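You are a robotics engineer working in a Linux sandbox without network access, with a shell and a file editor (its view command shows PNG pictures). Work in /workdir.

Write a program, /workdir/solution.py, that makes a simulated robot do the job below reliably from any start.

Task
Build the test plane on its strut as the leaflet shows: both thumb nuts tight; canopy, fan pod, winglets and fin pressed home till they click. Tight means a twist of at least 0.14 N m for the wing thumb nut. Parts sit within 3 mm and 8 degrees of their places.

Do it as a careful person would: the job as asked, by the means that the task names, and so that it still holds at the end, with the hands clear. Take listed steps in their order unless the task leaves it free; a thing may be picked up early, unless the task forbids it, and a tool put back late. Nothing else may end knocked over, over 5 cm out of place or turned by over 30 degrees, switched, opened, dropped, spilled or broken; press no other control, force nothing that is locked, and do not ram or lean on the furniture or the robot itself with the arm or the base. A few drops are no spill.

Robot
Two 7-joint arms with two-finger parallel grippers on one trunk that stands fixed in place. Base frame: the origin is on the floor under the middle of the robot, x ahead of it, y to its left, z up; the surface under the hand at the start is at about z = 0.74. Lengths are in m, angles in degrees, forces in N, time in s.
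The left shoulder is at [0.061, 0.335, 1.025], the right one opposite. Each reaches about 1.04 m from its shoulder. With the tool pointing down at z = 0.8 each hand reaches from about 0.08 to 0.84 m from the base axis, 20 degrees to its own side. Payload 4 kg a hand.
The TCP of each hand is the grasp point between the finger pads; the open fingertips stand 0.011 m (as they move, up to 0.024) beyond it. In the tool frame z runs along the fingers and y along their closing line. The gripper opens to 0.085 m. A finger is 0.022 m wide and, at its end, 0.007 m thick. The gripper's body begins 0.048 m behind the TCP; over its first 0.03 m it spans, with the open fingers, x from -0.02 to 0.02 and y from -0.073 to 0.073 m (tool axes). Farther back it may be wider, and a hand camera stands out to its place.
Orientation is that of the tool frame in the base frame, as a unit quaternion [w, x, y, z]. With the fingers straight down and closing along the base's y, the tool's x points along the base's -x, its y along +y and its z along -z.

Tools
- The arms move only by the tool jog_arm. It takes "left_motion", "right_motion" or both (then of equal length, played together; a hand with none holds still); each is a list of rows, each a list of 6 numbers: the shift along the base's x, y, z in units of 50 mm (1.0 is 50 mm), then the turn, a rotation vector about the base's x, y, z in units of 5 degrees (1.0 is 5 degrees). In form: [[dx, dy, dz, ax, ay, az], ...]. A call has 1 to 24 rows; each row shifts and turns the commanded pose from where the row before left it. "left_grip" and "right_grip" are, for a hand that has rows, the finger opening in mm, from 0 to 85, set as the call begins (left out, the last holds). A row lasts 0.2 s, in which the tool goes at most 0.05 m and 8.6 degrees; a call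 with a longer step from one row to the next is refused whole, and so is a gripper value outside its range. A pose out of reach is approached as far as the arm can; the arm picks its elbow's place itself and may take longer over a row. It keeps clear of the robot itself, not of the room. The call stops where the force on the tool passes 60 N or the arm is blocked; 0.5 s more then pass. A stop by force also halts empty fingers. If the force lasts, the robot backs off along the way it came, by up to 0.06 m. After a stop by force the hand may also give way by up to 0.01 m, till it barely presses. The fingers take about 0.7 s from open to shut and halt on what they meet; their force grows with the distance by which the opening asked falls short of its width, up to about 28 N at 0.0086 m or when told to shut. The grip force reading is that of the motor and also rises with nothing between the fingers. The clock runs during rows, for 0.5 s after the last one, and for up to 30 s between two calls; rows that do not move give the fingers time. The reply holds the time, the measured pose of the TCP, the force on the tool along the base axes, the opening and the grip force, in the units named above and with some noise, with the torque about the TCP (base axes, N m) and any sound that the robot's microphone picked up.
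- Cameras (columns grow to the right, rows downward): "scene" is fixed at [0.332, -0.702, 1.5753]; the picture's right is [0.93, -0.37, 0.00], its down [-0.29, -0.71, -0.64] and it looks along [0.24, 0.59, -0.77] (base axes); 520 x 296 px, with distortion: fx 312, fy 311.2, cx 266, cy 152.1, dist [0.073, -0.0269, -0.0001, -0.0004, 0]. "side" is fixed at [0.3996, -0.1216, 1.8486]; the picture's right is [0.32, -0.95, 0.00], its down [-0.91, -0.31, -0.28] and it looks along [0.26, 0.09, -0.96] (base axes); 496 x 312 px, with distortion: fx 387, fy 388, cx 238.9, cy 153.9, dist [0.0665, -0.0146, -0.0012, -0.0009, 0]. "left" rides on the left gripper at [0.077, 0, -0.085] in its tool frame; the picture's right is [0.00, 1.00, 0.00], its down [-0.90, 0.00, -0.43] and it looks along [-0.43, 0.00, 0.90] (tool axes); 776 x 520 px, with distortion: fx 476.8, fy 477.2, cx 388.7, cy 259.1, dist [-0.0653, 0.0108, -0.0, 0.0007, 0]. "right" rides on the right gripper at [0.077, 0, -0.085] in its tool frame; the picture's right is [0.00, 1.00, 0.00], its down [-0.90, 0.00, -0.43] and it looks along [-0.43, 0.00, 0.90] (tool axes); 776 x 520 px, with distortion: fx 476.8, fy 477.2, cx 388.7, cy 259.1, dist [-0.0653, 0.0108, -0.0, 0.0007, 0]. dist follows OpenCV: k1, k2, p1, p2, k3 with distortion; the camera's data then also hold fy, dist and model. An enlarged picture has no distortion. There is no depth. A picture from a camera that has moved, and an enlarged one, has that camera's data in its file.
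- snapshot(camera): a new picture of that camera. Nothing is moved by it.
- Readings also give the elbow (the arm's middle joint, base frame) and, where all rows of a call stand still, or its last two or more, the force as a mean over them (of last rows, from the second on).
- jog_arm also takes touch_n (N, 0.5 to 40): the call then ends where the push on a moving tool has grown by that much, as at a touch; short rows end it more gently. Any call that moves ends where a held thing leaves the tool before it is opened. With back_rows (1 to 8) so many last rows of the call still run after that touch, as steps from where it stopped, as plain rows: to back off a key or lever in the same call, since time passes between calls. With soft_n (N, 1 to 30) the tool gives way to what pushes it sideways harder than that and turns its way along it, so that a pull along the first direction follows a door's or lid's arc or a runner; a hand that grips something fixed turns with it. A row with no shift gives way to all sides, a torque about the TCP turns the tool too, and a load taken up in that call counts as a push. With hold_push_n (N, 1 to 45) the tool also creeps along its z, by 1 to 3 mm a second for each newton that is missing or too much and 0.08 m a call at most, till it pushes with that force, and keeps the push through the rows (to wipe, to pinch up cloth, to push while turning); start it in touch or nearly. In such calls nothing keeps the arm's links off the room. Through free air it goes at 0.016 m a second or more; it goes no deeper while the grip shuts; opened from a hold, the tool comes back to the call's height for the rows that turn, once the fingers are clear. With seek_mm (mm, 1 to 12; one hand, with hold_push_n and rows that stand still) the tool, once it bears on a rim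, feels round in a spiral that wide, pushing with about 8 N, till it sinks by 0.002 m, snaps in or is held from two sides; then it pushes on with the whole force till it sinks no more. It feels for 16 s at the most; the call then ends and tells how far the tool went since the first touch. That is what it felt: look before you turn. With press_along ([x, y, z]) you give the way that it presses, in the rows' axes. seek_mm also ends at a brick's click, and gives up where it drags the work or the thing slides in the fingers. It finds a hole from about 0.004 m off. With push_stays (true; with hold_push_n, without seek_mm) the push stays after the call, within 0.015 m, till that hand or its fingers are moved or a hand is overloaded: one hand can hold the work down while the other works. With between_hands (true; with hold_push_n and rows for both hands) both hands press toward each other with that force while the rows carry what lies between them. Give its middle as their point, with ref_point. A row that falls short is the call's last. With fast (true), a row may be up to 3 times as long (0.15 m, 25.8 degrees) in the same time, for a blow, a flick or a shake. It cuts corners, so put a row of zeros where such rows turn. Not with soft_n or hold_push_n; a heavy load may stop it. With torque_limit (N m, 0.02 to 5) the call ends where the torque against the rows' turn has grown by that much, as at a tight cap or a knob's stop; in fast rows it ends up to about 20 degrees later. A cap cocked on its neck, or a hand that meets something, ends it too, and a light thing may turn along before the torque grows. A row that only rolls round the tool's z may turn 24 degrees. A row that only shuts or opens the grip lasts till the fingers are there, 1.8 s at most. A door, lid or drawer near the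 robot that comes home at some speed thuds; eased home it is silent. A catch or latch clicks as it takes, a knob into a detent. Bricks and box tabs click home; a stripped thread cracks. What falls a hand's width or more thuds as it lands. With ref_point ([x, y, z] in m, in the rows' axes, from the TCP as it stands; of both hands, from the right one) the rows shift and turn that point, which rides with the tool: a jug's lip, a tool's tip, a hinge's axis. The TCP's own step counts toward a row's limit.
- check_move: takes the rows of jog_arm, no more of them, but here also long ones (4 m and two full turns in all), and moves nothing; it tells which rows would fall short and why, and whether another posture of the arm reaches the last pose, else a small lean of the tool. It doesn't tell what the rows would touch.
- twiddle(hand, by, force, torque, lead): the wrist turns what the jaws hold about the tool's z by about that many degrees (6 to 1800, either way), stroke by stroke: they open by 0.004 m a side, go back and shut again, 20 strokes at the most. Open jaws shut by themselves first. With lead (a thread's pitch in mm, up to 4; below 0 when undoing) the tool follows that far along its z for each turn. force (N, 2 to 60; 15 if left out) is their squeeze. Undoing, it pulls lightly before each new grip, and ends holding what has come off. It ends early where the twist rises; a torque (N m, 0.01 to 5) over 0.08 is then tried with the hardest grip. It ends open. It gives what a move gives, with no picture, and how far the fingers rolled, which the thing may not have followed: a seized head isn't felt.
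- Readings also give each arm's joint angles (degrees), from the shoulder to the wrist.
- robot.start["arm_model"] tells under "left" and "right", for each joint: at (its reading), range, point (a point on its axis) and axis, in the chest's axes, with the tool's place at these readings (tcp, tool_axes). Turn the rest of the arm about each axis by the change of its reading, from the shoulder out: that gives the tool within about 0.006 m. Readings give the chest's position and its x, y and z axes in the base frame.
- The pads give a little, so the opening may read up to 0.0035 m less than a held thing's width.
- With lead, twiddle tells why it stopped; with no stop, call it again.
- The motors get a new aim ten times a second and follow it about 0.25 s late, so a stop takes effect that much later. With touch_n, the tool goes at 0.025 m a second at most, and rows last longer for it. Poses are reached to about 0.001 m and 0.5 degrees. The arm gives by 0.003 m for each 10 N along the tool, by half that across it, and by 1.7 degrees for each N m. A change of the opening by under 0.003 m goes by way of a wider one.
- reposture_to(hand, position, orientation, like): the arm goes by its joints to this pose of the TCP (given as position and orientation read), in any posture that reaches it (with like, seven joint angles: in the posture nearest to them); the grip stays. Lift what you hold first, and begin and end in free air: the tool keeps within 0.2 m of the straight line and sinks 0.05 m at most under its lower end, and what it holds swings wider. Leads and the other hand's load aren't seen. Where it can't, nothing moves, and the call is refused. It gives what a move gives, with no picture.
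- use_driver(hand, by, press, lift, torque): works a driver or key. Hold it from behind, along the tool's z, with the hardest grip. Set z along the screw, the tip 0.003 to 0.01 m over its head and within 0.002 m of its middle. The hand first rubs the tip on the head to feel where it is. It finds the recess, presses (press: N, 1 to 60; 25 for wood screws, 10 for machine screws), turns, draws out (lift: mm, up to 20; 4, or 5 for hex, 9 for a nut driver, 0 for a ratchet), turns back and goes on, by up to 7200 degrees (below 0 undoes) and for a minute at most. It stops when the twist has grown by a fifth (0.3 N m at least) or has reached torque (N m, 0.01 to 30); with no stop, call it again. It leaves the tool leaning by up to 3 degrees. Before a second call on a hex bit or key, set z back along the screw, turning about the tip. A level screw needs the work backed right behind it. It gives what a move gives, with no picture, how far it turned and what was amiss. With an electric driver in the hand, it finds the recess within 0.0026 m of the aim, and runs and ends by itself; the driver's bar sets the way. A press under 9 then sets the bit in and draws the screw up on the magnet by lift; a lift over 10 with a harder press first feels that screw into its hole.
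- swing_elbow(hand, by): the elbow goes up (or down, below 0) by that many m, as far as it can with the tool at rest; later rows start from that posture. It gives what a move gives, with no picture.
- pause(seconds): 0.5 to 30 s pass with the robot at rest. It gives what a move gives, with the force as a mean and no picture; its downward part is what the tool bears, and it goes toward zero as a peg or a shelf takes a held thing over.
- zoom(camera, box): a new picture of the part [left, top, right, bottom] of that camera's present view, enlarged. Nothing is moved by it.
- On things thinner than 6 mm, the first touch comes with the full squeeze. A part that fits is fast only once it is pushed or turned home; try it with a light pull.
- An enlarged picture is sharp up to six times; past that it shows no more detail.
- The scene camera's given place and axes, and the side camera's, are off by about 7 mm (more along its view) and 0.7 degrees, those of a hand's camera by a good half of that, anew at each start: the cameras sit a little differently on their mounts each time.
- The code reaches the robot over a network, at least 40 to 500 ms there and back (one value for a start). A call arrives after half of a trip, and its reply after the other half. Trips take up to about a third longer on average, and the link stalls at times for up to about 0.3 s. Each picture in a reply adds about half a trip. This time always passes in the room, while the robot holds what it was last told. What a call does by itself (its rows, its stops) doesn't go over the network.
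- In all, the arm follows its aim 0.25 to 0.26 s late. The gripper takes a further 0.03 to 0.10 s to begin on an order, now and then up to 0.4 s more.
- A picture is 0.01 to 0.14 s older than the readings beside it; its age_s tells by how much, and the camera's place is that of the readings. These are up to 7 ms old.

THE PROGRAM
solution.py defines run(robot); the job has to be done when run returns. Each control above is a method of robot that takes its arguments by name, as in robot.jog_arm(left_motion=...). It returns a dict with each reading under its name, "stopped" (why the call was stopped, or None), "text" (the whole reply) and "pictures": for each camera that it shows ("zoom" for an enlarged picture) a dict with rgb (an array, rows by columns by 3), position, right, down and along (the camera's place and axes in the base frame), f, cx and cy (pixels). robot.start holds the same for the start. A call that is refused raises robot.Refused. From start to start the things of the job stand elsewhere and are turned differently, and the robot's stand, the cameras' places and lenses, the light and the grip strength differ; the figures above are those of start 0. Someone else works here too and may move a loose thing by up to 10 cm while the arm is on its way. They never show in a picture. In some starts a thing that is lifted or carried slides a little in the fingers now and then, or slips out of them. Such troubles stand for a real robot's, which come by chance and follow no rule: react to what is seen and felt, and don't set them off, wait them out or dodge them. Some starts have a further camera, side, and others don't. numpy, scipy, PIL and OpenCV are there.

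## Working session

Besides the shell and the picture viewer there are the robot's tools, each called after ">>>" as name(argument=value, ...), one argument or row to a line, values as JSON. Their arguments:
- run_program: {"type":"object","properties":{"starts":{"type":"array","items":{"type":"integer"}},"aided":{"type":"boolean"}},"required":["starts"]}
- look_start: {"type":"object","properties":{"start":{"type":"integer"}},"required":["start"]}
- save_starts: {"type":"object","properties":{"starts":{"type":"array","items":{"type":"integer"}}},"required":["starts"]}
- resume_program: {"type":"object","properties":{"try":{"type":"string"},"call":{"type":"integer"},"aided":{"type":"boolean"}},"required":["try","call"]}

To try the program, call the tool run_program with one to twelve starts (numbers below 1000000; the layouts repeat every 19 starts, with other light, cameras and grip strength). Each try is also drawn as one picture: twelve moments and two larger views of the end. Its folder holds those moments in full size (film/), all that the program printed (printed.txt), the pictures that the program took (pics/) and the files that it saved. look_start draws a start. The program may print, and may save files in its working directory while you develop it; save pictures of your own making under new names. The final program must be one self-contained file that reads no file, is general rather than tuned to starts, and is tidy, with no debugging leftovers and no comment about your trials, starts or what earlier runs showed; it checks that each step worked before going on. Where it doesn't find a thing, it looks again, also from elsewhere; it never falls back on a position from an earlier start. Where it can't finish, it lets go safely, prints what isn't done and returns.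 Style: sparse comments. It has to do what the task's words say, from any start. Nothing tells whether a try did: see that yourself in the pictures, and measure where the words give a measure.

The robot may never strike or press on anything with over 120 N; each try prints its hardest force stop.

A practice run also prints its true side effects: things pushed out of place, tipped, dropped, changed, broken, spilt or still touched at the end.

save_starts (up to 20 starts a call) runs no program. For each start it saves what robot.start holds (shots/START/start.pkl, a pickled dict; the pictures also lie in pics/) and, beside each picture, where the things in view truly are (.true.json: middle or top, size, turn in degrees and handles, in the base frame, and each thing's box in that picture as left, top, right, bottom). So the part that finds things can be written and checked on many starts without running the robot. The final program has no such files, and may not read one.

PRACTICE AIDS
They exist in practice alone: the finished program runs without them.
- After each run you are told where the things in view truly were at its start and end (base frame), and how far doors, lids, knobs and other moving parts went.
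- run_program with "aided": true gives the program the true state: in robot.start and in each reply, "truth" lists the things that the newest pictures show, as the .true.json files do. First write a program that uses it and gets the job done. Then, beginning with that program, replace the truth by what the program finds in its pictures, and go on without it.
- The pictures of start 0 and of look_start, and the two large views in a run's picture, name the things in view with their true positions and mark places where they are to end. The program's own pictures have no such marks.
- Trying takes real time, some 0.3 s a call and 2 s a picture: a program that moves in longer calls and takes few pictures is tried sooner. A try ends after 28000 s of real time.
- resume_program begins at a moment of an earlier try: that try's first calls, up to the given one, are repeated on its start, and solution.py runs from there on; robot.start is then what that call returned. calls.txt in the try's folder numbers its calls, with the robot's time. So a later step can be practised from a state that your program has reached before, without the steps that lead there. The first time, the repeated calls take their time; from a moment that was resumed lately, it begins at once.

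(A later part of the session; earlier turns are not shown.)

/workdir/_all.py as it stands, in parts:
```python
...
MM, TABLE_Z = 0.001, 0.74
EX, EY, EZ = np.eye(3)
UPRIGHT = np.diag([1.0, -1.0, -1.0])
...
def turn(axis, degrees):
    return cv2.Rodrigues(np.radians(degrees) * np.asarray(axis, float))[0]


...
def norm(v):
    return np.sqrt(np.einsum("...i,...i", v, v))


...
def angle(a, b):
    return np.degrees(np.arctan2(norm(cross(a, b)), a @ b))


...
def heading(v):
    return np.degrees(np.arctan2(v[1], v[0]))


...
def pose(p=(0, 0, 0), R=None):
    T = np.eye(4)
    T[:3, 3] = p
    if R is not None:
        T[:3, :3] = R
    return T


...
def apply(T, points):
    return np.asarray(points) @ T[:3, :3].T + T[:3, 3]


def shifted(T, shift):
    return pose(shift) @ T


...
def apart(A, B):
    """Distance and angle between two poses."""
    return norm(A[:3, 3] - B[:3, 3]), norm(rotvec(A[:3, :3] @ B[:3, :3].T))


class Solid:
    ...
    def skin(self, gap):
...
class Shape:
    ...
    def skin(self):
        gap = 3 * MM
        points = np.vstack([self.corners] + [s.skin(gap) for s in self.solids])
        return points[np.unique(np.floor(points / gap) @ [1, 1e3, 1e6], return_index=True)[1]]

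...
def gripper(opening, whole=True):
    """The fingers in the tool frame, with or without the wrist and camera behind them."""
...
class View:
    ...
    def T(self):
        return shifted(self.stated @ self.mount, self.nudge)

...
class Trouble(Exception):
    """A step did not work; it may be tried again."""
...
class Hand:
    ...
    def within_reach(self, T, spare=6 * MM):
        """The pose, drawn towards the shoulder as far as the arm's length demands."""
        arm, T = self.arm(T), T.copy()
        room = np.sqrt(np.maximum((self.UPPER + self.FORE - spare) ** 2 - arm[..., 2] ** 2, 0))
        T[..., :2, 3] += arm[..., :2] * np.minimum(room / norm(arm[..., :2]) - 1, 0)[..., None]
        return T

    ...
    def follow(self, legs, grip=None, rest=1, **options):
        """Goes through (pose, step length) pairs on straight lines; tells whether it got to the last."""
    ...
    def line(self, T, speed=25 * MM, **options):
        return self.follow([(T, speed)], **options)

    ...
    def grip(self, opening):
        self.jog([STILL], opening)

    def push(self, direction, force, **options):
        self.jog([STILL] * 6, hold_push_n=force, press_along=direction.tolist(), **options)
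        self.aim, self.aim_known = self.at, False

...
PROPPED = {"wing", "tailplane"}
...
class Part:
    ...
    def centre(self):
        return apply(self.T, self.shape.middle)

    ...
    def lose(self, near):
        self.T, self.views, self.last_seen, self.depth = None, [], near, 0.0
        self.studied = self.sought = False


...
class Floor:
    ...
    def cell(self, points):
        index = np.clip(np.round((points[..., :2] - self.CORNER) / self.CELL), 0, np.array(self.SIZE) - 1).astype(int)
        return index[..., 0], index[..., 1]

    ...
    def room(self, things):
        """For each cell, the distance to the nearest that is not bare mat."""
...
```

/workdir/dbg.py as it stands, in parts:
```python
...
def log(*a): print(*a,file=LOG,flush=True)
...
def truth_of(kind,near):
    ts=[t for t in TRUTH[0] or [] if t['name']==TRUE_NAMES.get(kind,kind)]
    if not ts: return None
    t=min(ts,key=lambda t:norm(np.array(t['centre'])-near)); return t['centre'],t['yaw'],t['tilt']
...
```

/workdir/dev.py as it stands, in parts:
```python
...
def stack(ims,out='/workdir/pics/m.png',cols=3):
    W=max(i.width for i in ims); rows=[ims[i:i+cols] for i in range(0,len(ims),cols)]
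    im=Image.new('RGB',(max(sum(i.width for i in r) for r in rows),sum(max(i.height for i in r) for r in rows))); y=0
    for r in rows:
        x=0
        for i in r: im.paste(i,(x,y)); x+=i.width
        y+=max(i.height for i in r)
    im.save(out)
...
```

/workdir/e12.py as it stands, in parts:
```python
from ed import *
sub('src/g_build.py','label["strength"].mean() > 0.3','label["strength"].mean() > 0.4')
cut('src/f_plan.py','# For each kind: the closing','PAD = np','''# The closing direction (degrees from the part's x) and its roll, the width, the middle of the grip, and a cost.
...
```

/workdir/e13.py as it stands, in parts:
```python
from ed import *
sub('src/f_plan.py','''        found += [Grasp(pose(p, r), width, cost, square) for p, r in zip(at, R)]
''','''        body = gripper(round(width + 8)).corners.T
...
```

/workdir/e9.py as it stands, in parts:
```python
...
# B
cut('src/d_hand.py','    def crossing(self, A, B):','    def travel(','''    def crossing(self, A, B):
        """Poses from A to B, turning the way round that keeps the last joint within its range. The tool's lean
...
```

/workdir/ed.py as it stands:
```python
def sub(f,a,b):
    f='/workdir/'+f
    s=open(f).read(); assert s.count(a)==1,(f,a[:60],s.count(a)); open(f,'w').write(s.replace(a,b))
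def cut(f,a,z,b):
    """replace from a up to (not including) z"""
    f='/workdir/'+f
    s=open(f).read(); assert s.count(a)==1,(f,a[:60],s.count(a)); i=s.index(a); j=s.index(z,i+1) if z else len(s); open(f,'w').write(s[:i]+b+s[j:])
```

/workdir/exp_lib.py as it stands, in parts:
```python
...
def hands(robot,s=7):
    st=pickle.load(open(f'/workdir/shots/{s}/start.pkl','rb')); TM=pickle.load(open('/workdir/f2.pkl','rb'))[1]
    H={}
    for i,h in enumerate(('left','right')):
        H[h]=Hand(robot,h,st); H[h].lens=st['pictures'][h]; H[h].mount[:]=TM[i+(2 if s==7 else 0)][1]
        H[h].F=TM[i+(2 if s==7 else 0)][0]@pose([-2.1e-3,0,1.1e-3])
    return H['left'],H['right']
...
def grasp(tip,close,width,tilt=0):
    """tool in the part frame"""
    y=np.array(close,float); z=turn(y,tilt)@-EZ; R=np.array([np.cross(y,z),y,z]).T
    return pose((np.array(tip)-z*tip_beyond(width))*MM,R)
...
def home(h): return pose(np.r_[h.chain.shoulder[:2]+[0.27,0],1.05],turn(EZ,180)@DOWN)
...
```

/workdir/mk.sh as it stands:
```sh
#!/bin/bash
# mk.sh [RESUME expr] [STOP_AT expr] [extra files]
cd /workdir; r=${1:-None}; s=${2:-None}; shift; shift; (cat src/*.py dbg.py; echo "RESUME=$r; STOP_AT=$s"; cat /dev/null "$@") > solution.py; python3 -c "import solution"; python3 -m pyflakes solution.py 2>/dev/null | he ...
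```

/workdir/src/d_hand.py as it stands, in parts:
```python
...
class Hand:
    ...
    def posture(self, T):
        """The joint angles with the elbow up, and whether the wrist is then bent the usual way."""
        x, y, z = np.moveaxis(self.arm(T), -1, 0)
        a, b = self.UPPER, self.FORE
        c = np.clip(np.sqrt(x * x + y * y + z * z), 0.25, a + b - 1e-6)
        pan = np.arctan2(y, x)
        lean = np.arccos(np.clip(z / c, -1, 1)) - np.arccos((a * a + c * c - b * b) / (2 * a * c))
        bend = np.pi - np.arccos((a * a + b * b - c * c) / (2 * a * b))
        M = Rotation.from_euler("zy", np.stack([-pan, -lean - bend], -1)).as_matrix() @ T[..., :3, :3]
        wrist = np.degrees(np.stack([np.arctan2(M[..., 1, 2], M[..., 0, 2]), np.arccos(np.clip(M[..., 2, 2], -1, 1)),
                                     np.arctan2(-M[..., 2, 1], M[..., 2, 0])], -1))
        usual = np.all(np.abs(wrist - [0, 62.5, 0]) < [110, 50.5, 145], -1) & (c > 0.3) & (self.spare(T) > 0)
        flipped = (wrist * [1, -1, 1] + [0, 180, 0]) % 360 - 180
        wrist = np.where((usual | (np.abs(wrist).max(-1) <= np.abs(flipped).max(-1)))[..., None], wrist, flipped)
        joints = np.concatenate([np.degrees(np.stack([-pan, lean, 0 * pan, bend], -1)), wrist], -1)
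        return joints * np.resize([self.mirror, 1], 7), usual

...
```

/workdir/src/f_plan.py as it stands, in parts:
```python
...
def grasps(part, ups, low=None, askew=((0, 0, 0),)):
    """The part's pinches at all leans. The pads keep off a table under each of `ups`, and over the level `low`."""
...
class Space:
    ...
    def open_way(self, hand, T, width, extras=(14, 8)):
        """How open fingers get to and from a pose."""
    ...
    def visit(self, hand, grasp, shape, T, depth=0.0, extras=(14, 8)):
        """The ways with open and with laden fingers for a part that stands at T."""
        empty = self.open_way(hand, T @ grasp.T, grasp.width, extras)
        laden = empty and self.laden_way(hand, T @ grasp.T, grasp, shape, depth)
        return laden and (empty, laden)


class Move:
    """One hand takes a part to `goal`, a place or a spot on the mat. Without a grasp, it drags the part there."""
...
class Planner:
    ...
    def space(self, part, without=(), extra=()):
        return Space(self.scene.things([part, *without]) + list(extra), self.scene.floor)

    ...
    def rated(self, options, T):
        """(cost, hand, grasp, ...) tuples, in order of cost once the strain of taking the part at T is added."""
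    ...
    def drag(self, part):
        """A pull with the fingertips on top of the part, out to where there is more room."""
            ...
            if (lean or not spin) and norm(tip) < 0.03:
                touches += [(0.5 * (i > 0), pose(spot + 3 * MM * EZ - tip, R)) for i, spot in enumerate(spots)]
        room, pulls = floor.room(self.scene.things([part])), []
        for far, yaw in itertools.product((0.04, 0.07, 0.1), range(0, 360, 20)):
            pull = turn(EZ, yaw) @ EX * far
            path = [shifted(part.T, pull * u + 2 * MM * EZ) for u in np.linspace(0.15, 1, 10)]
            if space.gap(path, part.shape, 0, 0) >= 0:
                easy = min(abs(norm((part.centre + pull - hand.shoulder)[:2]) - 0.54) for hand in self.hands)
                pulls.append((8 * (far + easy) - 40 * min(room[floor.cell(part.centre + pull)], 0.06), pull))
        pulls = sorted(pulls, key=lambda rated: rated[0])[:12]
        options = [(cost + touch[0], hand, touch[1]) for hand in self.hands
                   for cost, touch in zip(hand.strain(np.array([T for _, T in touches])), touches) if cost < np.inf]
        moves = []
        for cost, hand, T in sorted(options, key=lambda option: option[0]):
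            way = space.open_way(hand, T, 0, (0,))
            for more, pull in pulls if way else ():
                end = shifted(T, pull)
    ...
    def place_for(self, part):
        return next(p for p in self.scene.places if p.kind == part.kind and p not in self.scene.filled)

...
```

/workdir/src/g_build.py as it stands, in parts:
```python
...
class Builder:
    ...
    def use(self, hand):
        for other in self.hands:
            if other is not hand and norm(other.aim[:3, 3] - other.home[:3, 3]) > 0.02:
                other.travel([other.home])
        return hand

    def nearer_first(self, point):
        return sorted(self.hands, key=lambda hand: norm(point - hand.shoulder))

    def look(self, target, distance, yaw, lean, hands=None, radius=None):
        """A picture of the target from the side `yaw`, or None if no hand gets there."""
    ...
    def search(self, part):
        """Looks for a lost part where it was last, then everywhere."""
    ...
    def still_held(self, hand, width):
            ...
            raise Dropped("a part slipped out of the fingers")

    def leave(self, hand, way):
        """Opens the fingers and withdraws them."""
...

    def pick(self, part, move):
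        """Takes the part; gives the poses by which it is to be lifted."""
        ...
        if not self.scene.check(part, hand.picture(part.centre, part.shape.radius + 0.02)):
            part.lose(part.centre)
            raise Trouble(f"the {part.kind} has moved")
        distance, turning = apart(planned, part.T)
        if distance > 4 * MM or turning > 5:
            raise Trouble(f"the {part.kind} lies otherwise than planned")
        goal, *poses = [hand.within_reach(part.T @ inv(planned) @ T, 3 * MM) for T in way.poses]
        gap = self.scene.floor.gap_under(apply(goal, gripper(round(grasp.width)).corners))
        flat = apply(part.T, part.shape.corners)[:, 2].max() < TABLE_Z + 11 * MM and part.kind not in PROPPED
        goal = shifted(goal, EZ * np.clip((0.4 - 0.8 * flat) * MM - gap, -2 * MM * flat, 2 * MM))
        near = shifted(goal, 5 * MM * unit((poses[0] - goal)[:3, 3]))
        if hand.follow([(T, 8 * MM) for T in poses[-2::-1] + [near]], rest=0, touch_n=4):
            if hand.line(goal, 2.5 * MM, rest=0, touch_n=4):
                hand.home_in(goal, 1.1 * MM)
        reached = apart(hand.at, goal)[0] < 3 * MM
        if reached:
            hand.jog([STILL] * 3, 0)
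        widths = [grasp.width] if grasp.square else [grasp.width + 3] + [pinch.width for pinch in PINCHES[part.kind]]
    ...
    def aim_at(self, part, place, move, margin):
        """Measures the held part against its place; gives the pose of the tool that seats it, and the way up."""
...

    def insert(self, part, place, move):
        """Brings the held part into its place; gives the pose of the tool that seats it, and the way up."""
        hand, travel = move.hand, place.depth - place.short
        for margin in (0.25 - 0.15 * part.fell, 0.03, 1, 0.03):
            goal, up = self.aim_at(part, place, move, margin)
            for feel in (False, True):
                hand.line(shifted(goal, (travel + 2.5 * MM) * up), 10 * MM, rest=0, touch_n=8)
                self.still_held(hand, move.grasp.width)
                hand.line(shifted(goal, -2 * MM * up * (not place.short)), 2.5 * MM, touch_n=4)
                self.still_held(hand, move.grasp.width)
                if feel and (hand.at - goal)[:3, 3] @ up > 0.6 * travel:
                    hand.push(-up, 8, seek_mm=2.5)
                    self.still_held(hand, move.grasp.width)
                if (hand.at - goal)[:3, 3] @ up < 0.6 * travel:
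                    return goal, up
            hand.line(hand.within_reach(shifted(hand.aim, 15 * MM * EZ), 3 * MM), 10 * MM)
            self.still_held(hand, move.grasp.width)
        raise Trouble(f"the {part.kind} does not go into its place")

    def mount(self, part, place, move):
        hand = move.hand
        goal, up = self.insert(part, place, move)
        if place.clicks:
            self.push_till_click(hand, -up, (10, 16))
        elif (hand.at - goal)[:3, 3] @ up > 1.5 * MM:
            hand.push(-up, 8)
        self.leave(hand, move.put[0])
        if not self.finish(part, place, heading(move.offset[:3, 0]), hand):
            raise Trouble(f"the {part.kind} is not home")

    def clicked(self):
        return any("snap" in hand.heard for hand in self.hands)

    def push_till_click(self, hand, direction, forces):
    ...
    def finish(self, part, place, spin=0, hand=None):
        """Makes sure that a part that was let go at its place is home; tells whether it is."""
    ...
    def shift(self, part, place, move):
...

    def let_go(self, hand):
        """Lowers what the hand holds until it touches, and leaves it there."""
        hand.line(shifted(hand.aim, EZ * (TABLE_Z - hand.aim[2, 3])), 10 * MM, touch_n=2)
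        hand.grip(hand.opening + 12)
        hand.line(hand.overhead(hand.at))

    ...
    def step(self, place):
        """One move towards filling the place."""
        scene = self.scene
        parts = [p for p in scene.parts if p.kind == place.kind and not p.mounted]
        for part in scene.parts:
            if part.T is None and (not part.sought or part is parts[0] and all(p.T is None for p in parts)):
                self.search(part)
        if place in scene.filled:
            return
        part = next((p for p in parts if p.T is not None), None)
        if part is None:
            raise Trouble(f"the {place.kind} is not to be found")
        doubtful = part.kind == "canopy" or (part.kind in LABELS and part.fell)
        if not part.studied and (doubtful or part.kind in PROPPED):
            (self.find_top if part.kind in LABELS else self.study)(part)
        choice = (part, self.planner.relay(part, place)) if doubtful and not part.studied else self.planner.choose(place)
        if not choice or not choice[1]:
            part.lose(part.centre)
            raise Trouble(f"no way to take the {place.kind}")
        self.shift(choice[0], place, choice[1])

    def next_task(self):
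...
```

```bash
cd /workdir && python3 - <<'E'
from ed import *
sub('src/d_hand.py','''        M = Rotation.from_euler("zy", np.stack([-pan, -lean - bend], -1)).as_matrix() @ T[..., :3, :3]
''','''        forearm = Rotation.from_euler("zy", np.c_[np.ravel(-pan), np.ravel(-lean - bend)]).as_matrix()
        M = forearm.reshape(T.shape[:-2] + (3, 3)) @ T[..., :3, :3]
''')
E
python3 -c "import dev"; S=47,51,69,76,94,108,118,124,146,148; (timeout 560 python3 sim_mov.py moved - $S v > /tmp/a.txt 2>&1 &  timeout 560 python3 sim_mov.py dropped - 1,4,10,15,18,34,37,40,41,43,49,50,51,57,64,69 v > /tmp/b.txt 2>&1; wait; cut -c1-220 /tmp/a.txt; echo; cut -c1-220 /tmp/b.txt)
```

```text
FAIL 47 L1 thumb nut up[0. 0. 1.] at [ 0.71 -0.14] rel [-132.  -35.] yaw -163 10s 
2 51 L7 servo up[0. 0. 1.] at [ 0.71 -0.24] rel [-133.  -32.] yaw -99 22s r push 40|r w12 0/0 c0.2
2 69 L1 thumb nut up[0. 0. 1.] at [ 0.67 -0.17] rel [-157.    8.] yaw -160 10s l>relay w20 55/55 c2.6*|l w20 0/0 c0.0
2 76 L10 fan pod up[0. 0. 1.] at [ 0.64 -0.08] rel [-122.  -16.] yaw -37 6s r push 70|r w30 0/0 c0.0
2 94 L0 servo up[0. 0. 1.] at [ 0.69 -0.16] rel [-154.  -19.] yaw -95 9s l>relay w34 60/60 c5.7*|r w12 0/0 c0.2
2 108 L0 fan pod up[0. 0. 1.] at [ 0.68 -0.17] rel [-160.   -7.] yaw -143 4s r>relay w45 70/70 c5.8*|r w30 0/0 c0.0
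FAIL 118 L7 thumb nut up[0. 0. 1.] at [ 0.76 -0.11] rel [ -2. -81.] yaw -122 9s 
3 124 L16 fan pod up[0. 0. 1.] at [ 0.85 -0.03] rel [ -18. -179.] yaw -144 2s r push 100|r>relay w30 15/15 c0.5|r w30 0/0 c0.0
2 146 L16 fan pod up[0. 0. 1.] at [0.72 0.04] rel [ 46. -49.] yaw -160 3s l push 70|l w30 5/5 c0.3
2 148 L1 thumb nut up[0. 0. 1.] at [0.72 0.05] rel [ 58. -48.] yaw -152 10s l push 70|l w20 5/5 c0.5
{'FAIL': 2, 2: 7, 3: 1}

2 1 L8 winglet up[0. 1. 0.] at [ 0.57 -0.06] rel [-104.   55.] yaw 109 6s l>relay w25 20/20 c6.5|r w22 45/49 c4.9
2 4 L13 fin up[ 0. -1.  0.] at [ 0.61 -0.4 ] rel [-344.   14.] yaw 63 1s r>relay w29 40/63 c7.7|r w29 35/56 c4.0
2 10 L14 fin up[0. 1. 0.] at [ 0.6  -0.36] rel [-352.   28.] yaw 81 1s r>relay w29 0/0 c4.7|r w29 30/61 c4.0
1 15 L17 winglet up[ 0. -1.  0.] at [ 0.53 -0.04] rel [-36. 144.] yaw 124 1s r w22 60/37 c4.5*
LOOP 18 L16 canopy up[-0.  -1.  -0.1] at [0.6  0.18] rel [193.  79.] yaw -153 5s l push 40|l push 40|l push 40|l push 40
FAIL 34 L1 nose weight up[0. 0. 1.] at [0.68 0.09] rel [95. -1.] yaw -36 14s 
1 37 L3 winglet up[ 0. -1.  0.] at [ 0.58 -0.2 ] rel [-189.   47.] yaw 47 0s r w22 55/41 c4.6*
4 40 L10 winglet up[ 0. -1.  0.] at [ 0.63 -0.16] rel [-198.   -1.] yaw 133 12s r push 40|r push 40|r>relay w25 5/5 c6.1|r w22 55/41 c4.1
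4 41 L12 fin up[ 0. -1.  0.] at [ 0.66 -0.1 ] rel [-190.   12.] yaw -2 7s r push 100|l>relay w29 15/15 c5.7|l>relay w29 40/63 c5.1|l w29 55/38 c2.8
3 43 L9 thumb nut up[1. 0. 0.] at [0.69 0.11] rel [-27. -64.] yaw 95 12s r push 40|r>relay w20 30/30 c4.2|r w20 25/65 c2.2
LOOP 49 L0 canopy up[-0.   1.  -0.1] at [0.73 0.08] rel [ 85. -52.] yaw -101 5s l push 100|l push 100|l push 40|l push 40
3 50 L14 winglet up[ 0. -1.  0.] at [ 0.62 -0.22] rel [-212.    7.] yaw -160 5s r push 40|l>relay w25 55/55 c9.5*|r w22 60/37 c4.4
4 51 L7 fin up[ 0. -1.  0.] at [ 0.64 -0.33] rel [-225.   35.] yaw -90 3s r push 40|r>relay w26 20/20 c7.6*|l>relay w29 35/68 c6.1|r w29 20/71 c4.0
2 57 L1 winglet up[0. 1. 0.] at [ 0.64 -0.24] rel [-231.   39.] yaw -14 2s r push 100|r w22 40/54 c4.2
2 64 L9 fin up[0. 1. 0.] at [ 0.63 -0.03] rel [-173.   -6.] yaw -135 8s r push 100|l w29 25/66 c3.1*
3 69 L1 thumb nut up[0.7 0.  0.7] at [ 0.72 -0.23] rel [-218.  -45.] yaw 157 7s r push 40|r>relay w21 24/24 c3.8*|r w20 39/5 c0.9
{2: 5, 1: 2, 'LOOP': 2, 'FAIL': 1, 4: 3, 3: 3}
```

```bash
cd /workdir && python3 - <<'E'
from ed import *
f='src/g_build.py'
sub(f,'''        flat = apply(part.T, part.shape.corners)[:, 2].max() < TABLE_Z + 11 * MM and part.kind not in PROPPED
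''','''        flat = apply(part.T, part.shape.corners)[:, 2].max() < TABLE_Z + 11 * MM
''')
cut(f,'    def insert(self','    def clicked(self','''    def insert(self, part, place, move):
        """Brings the held part into its place and pushes it home."""
        hand, travel = move.hand, place.depth - place.short
        for attempt, margin in enumerate((0.25 - 0.15 * part.fell, 0.03, 1, 0.03)):
            goal, up = self.aim_at(part, place, move, margin)
            for feel in (False, True):
                hand.line(shifted(goal, (travel + 2.5 * MM) * up), 10 * MM, rest=0, touch_n=8)
                self.still_held(hand, move.grasp.width)
                hand.line(shifted(goal, -2 * MM * up * (not place.short)), 2.5 * MM, touch_n=4)
                self.still_held(hand, move.grasp.width)
                if feel and (hand.at - goal)[:3, 3] @ up > (2 * MM if place.clicks else 0.6 * travel) and not self.clicked():
                    hand.push(-up, 8, seek_mm=2.5)
                    self.still_held(hand, move.grasp.width)
                height = (hand.at - goal)[:3, 3] @ up
                if height < 0.6 * travel or self.clicked():
                    self.push_till_click(hand, -up, (10, 16) if place.clicks else (8,) * int(height > 1.5 * MM))
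                    if self.clicked() or not place.clicks or (attempt and feel):
                        return
            hand.line(hand.within_reach(shifted(goal, (travel + 15 * MM) * EZ), 3 * MM), 10 * MM, touch_n=12)
            self.still_held(hand, move.grasp.width)
        raise Trouble(f"the {part.kind} does not go into its place")

    def mount(self, part, place, move):
        for hand in self.hands:
            hand.heard = []
        self.insert(part, place, move)
        self.leave(move.hand, move.put[0])
        if not self.finish(part, place, heading(move.offset[:3, 0]), move.hand):
            raise Trouble(f"the {part.kind} is not home")

''')
sub(f,'''    def let_go(self, hand):''','''    def drag(self, part, move):
        hand, (way,), (out,) = self.use(move.hand), move.pick, move.put
        part.lose(apply(move.goal, part.shape.middle))
        hand.travel(way.poses[-1:], grip=1)
        hand.failed.append(way.poses[0])
        if hand.follow([(T, 8 * MM) for T in way.poses[-2::-1]], touch_n=4) or apart(hand.at, way.poses[0])[0] < 4 * MM:
            hand.push(-EZ, 3)
            hand.line(shifted(hand.aim, (out.poses[0] - way.poses[0])[:3, 3]), 5 * MM, hold_push_n=3, press_along=[0, 0, -1])
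            hand.aim = hand.at
            way = out
        hand.follow([(T, 10 * MM) for T in way.poses], touch_n=10)

    def let_go(self, hand):''')
sub(f,'''        self.shift(choice[0], place, choice[1])
''','''        if choice[1].grasp:
            self.shift(choice[0], place, choice[1])
        else:
            self.drag(*choice)
''')
sub('src/f_plan.py','''pulls.append((8 * (far + easy) - 40 * min(room[floor.cell(part.centre + pull)], 0.06), pull))''',
'''gain = 40 * min(room[floor.cell(part.centre + pull)], 0.06) - 10 * pull @ part.T[:3, 2]
                pulls.append((8 * (far + easy) - gain, pull))''')
E
cat > exp_drag.py <<'E'
def build(b):
    sc,pl=b.scene,b.planner; robot=b.hands[0].robot
    def truth(kind,near):
        h=b.nearer_first(near)[0]; b.look(np.r_[near[:2],TABLE_Z],0.3,0,15); return truth_of(kind,near)
    def lay(kind,at):
        p=[p for p in sc.parts if p.kind==kind][0]; place=pl.place_for(p) 
        sp=pl.space(p); g=[g for g in grasps(p,[EZ]) if g.width<5 and angle(g.T[:3,2],-EZ)<1]
        c,h,g=pl.rated([(0,h,x) for h in b.hands for x in g],p.T)[0]
        m=Move(h,g,sp.visit(h,g,p.shape,p.T,p.depth),None,(),0); out=b.pick(p,m)
        T=pose(np.r_[at,0.80+0.03*(kind=='fin')],turn(EY,-20)@h.at[:3,:3]); h.travel([T],out); h.grip(60); h.line(shifted(T,EZ*0.1))
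        p.lose(np.r_[at,TABLE_Z]); p.fell=True; b.search(p); return p
    def test(p,lean,az,pull,force):
        h=b.nearer_first(p.centre)[0]; skin=apply(p.T,p.shape.skin); spot=skin[skin[:,2]>skin[:,2].max()-1.5*MM].mean(0)
        R=turn(EZ,az)@turn(EY,-lean)@UPRIGHT; tips=gripper(0).corners@R.T; tip=tips[tips[:,2]<tips[:,2].min()+0.5*MM].mean(0)
        T=pose(spot+3*MM*EZ-tip,R); pull=np.r_[pull,0]; sp=pl.space(p)
        way,out=sp.open_way(h,T,0,(0,)),sp.open_way(h,shifted(T,pull),0,(0,))
        if not(way and out): log('== no way',p.kind); return
        c=p.centre; t0=truth(p.kind,c); b.drag(p,Move(h,None,(way,),shifted(p.T,pull),(out,),0)); t1=truth(p.kind,c+pull)
        log('== DRAG',p.kind,lean,az,pull,t0,t1,t0 and t1 and np.round((np.array(t1[0])-t0[0])*1000))
        h.failed=[]
    P=lambda k,near:min([p for p in sc.parts if p.kind==k and p.T is not None],key=lambda p:norm(p.centre[:2]-near))
    test(P('thumb nut',[0.566,-0.365]),45,0,[-0.06,0],3)
    test(P('nose weight',[0,0]),0,0,[-0.06,0],3)
    test(P('battery',[0,0]),30,0,[-0.02,-0.06],3)
    test(P('servo',[0.529,-0.205]),45,0,[-0.06,0],3)
    test(P('fan pod',[0,0]),0,90,[0.05,0.0],3)
    p=lay('winglet',[0.45,-0.08]); test(p,0,0,[0,0.06],3); b.search(p); test(p,55,0,[-0.05,0],3)
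Builder.build=build
E
./mk.sh None None exp_drag.py
```

```text
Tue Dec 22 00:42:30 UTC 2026
```

>>> run_program(
  starts=[38],
  aided=true,
)

```text
start 38: the program ran to its end; ended at 124 s after 48 calls; force stops 0; side effects: none; picture: runs/030_start38/film.png
truly, at the start (base frame, m): nose weight middle [0.581, -0.482, 0.751], turned 27.0 degrees; flight battery middle [0.765, -0.431, 0.755], turned -153.0 degrees; receiver middle [0.858, -0.317, 0.755], turned -164.0 degrees; tail servo middle [0.728, -0.216, 0.755], turned 81.0 degrees; tail servo middle [0.529, -0.205, 0.755], turned -107.0 degrees; main wing middle [0.518, 0.138, 0.752], turned -100.0 degrees; tailplane middle [0.559, 0.302, 0.742], turned -66.0 degrees; aerial middle [0.765, -0.285, 0.776], turned -90.0 degrees; canopy middle [0.795, 0.069, 0.752], turned -122.0 degrees; fan pod middle [0.726, -0.135, 0.763], turned 46.0 degrees; tail fin middle [0.635, -0.287, 0.779], turned -90.0 degrees; wing thumb nut middle [0.589, 0.039, 0.746], turned 68.0 degrees; wing thumb nut middle [0.566, -0.365, 0.746], turned -115.0 degrees; winglet middle [0.68, -0.289, 0.77], turned -90.0 degrees; winglet middle [0.723, -0.289, 0.77], turned -90.0 degrees
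truly, at the end (base frame, m): nose weight middle [0.581, -0.482, 0.751], turned 27.0 degrees; flight battery middle [0.765, -0.431, 0.755], turned -153.0 degrees; receiver middle [0.858, -0.317, 0.755], turned -164.0 degrees; tail servo middle [0.728, -0.216, 0.755], turned 81.0 degrees; tail servo middle [0.529, -0.205, 0.755], turned -107.0 degrees; main wing middle [0.518, 0.138, 0.752], turned -100.0 degrees; tailplane middle [0.559, 0.302, 0.742], turned -66.0 degrees; aerial middle [0.765, -0.285, 0.776], turned -90.0 degrees; canopy middle [0.795, 0.069, 0.752], turned -122.0 degrees; fan pod middle [0.726, -0.135, 0.763], turned 46.0 degrees; tail fin middle [0.635, -0.287, 0.779], turned -90.0 degrees; wing thumb nut middle [0.589, 0.039, 0.746], turned 68.0 degrees; wing thumb nut middle [0.566, -0.365, 0.746], turned -115.0 degrees; winglet middle [0.68, -0.289, 0.77], turned -90.0 degrees; winglet middle [0.723, -0.289, 0.77], turned -90.0 degrees
Giving up: the right hand does not get there
Not done: nose weight not mounted, battery not mounted, receiver not mounted, servo not mounted, servo not mounted, canopy not mounted, tailplane not mounted, wing not mounted, thumb nut not mounted, thumb nut not mounted, winglet not mounted, winglet not mounted, fan pod not mounted, aerial not mounted, fin not mounted, thumb nut not tight, thumb nut not tight
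sim time 124.4 calls 48 pictures 15 cpu 18
```

```bash
cd /workdir && ls && wc -l src/*.py && tail -30 runs/030_start38/log.txt | cut -c1-250; cat runs/030_start38/printed.txt | tail; cat mk.sh; cat exp_drag.py
```

```text
_all.py
allplan.sh
b2.py
bench.py
colours.pkl
dbg.py
dbg_plan.py
dev.py
e10.py
e11.py
e12.py
e13.py
e4.py
e5.py
e6.py
e7.py
e8.py
e9.py
ed.py
exp_drag.py
exp_lib.py
exp_lib2.py
exp_wrist.py
f1.pkl
f1.py
f2.pkl
f2.py
f3.py
f4.py
f5.py
g1.py
g2.py
g3.py
h1.py
h2.py
h3.py
h4.py
h5.py
h6.py
h7.py
k1.py
k2.py
k3.py
l1.py
l2.py
lay.py
mk.sh
mont.py
old
party.py
pics
q1.py
q2.py
q3.py
r1.py
r2.py
r3.py
r4.py
r5.py
runs
shots
show.py
sim_mov.py
sim_plan.py
sim_rec.py
solution.py
src
start0
t1.py
t5.py
tab.py
v1.py
v2.py
   247 src/a_geometry.py
   135 src/b_shapes.py
   247 src/c_vision.py
   227 src/d_hand.py
   381 src/e_scene.py
   420 src/f_plan.py
   513 src/g_build.py
  2170 total
   fit find_racked aerial score 0.52 n506 moved [ 0.2 -0.2  0. ] [-0.1 -0.  -0. ]
   alike 0.75 1543
   fit find_racked winglet score 0.59 n576 moved [-0.4 -0.5 -0. ] [-0.1  0.2  0.1]
   alike 0.88 1942
   alike 0.0 0
   fit find_racked winglet score 0.61 n472 moved [-0.4 -0.1 -0.1] [-0.   0.2  0.1]
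   alike 0.91 1687
   fit find_racked fin score 0.57 n840 moved [ 0.4 -0.1  0.1] [ 0.  -0.  -0.3]
   alike 0.75 3640
  recognise wing 14 () {} [518.3 141.7 740.4] [79.9 -0.   0. ] 1.9s
  recognise tailplane 14 () {} [558.8 302.7 740.7] [114.  -0.  -0.] 0.5s
  recognise canopy 14 () {} [795.4  68.7 739.8] [57.4  0.   0. ] 0.3s
  recognise battery 14 () {} [ 764.3 -432.   740.1] [27.3 -0.   0. ] 0.2s
  recognise fan pod 14 () {} [ 725.8 -136.   739.8] [-134.1   -0.     0. ] 0.3s
  recognise servo 14 () {} [ 528.  -204.7  740.2] [71.7 -0.   0. ] 2.7s
  recognise servo 14 () {} [ 727.3 -216.8  740.5] [-98.5   0.    0. ] 2.3s
  recognise receiver 14 () {} [ 857.6 -318.5  739.9] [16.6 -0.   0. ] 0.2s
  recognise nose weight 14 () {} False 0.2s
  recognise thumb nut 14 () {} [588.2  38.5 740. ] [-0.  0. -0.] 0.2s
  recognise thumb nut 14 () {} [ 565.1 -365.5  740. ] [-0. -0. -0.] 0.3s
#39 t100 jog_ l motion=15 -> [ 298.9  330.6 1053.9] tilt0 F [0.6, -0.7, -0.3] w85.2 J [ 8. -1.]
#40 t103 jog_ r motion=7 grip=85.0 -> [ 567.9 -366.3  970.8] tilt15 F [0.6, 0.1, 0.3] w85.0 J [4. 8.]
#41 t104 jog_ r motion=3 -> [ 568.3 -366.5  934.5] tilt15 F [0.3, 0.9, -0.1] w85.0 J [3. 9.]
#42 picture v042 wide
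#43 t106 jog_ r motion=2 grip=1.0 -> [ 568.8 -366.8  970.9] tilt15 F [0.3, 0.3, 0.1] w0.0 J [4. 8.]
#44 t110 repo r  -> [ 505.5 -365.7  970. ] tilt45 F [1.1, 0.7, -0.1] w0.0 J [ -3. -26.]
#45 t114 jog_ r motion=6 -> [ 507.1 -365.5  844.9] tilt45 F [0.0, -0.1, -0.4] w0.0 J [-85.  80.] right hand out of reach, approached as far as the arm can: row 5 (row 5: joint 4 at its end (1 is at the shoulder); short by 0.019 m and 0.0 degrees)
#46 t115 jog_ l motion=1 -> [ 299.2  330.  1054.9] tilt0 F [0.9, -0.1, -0.3] w85.2 J [ 8. -1.]
#47 t116 jog_ r motion=4 -> [ 509.7 -366.1  971.4] tilt45 F [0.4, -0.3, -0.1] w0.0 J [-106.   94.]
#48 t124 repo r  -> [ 299.3 -330.4 1055.1] tilt0 F [0.0, -0.2, 1.4] w0.0 J [-2.  1.]
Giving up: the right hand does not get there
Not done: nose weight not mounted, battery not mounted, receiver not mounted, servo not mounted, servo not mounted, canopy not mounted, tailplane not mounted, wing not mounted, thumb nut not mounted, thumb nut not mounted, winglet not mounted, winglet not mounted, fan pod not mounted, aerial not mounted, fin not mounted, thumb nut not tight, thumb nut not tight
sim time 124.4 calls 48 pictures 15 cpu 18
#!/bin/bash
# mk.sh [RESUME expr] [STOP_AT expr] [extra files]
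cd /workdir; r=${1:-None}; s=${2:-None}; shift; shift; (cat src/*.py dbg.py; echo "RESUME=$r; STOP_AT=$s"; cat /dev/null "$@") > solution.py; python3 -c "import solution"; python3 -m pyflakes solution.py 2>/dev/null | head; date
def build(b):
    sc,pl=b.scene,b.planner; robot=b.hands[0].robot
    def truth(kind,near):
        h=b.nearer_first(near)[0]; b.look(np.r_[near[:2],TABLE_Z],0.3,0,15); return truth_of(kind,near)
    def lay(kind,at):
        p=[p for p in sc.parts if p.kind==kind][0]; place=pl.place_for(p) 
        sp=pl.space(p); g=[g for g in grasps(p,[EZ]) if g.width<5 and angle(g.T[:3,2],-EZ)<1]
        c,h,g=pl.rated([(0,h,x) for h in b.hands for x in g],p.T)[0]
        m=Move(h,g,sp.visit(h,g,p.shape,p.T,p.depth),None,(),0); out=b.pick(p,m)
        T=pose(np.r_[at,0.80+0.03*(kind=='fin')],turn(EY,-20)@h.at[:3,:3]); h.travel([T],out); h.grip(60); h.line(shifted(T,EZ*0.1))
        p.lose(np.r_[at,TABLE_Z]); p.fell=True; b.search(p); return p
    def test(p,lean,az,pull,force):
        h=b.nearer_first(p.centre)[0]; skin=apply(p.T,p.shape.skin); spot=skin[skin[:,2]>skin[:,2].max()-1.5*MM].mean(0)
        R=turn(EZ,az)@turn(EY,-lean)@UPRIGHT; tips=gripper(0).corners@R.T; tip=tips[tips[:,2]<tips[:,2].min()+0.5*MM].mean(0)
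        T=pose(spot+3*MM*EZ-tip,R); pull=np.r_[pull,0]; sp=pl.space(p)
        way,out=sp.open_way(h,T,0,(0,)),sp.open_way(h,shifted(T,pull),0,(0,))
        if not(way and out): log('== no way',p.kind); return
        c=p.centre; t0=truth(p.kind,c); b.drag(p,Move(h,None,(way,),shifted(p.T,pull),(out,),0)); t1=truth(p.kind,c+pull)
        log('== DRAG',p.kind,lean,az,pull,t0,t1,t0 and t1 and np.round((np.array(t1[0])-t0[0])*1000))
        h.failed=[]
    P=lambda k,near:min([p for p in sc.parts if p.kind==k and p.T is not None],key=lambda p:norm(p.centre[:2]-near))
    test(P('thumb nut',[0.566,-0.365]),45,0,[-0.06,0],3)
    test(P('nose weight',[0,0]),0,0,[-0.06,0],3)
    test(P('battery',[0,0]),30,0,[-0.02,-0.06],3)
    test(P('servo',[0.529,-0.205]),45,0,[-0.06,0],3)
    test(P('fan pod',[0,0]),0,90,[0.05,0.0],3)
    p=lay('winglet',[0.45,-0.08]); test(p,0,0,[0,0.06],3); b.search(p); test(p,55,0,[-0.05,0],3)
Builder.build=build
```

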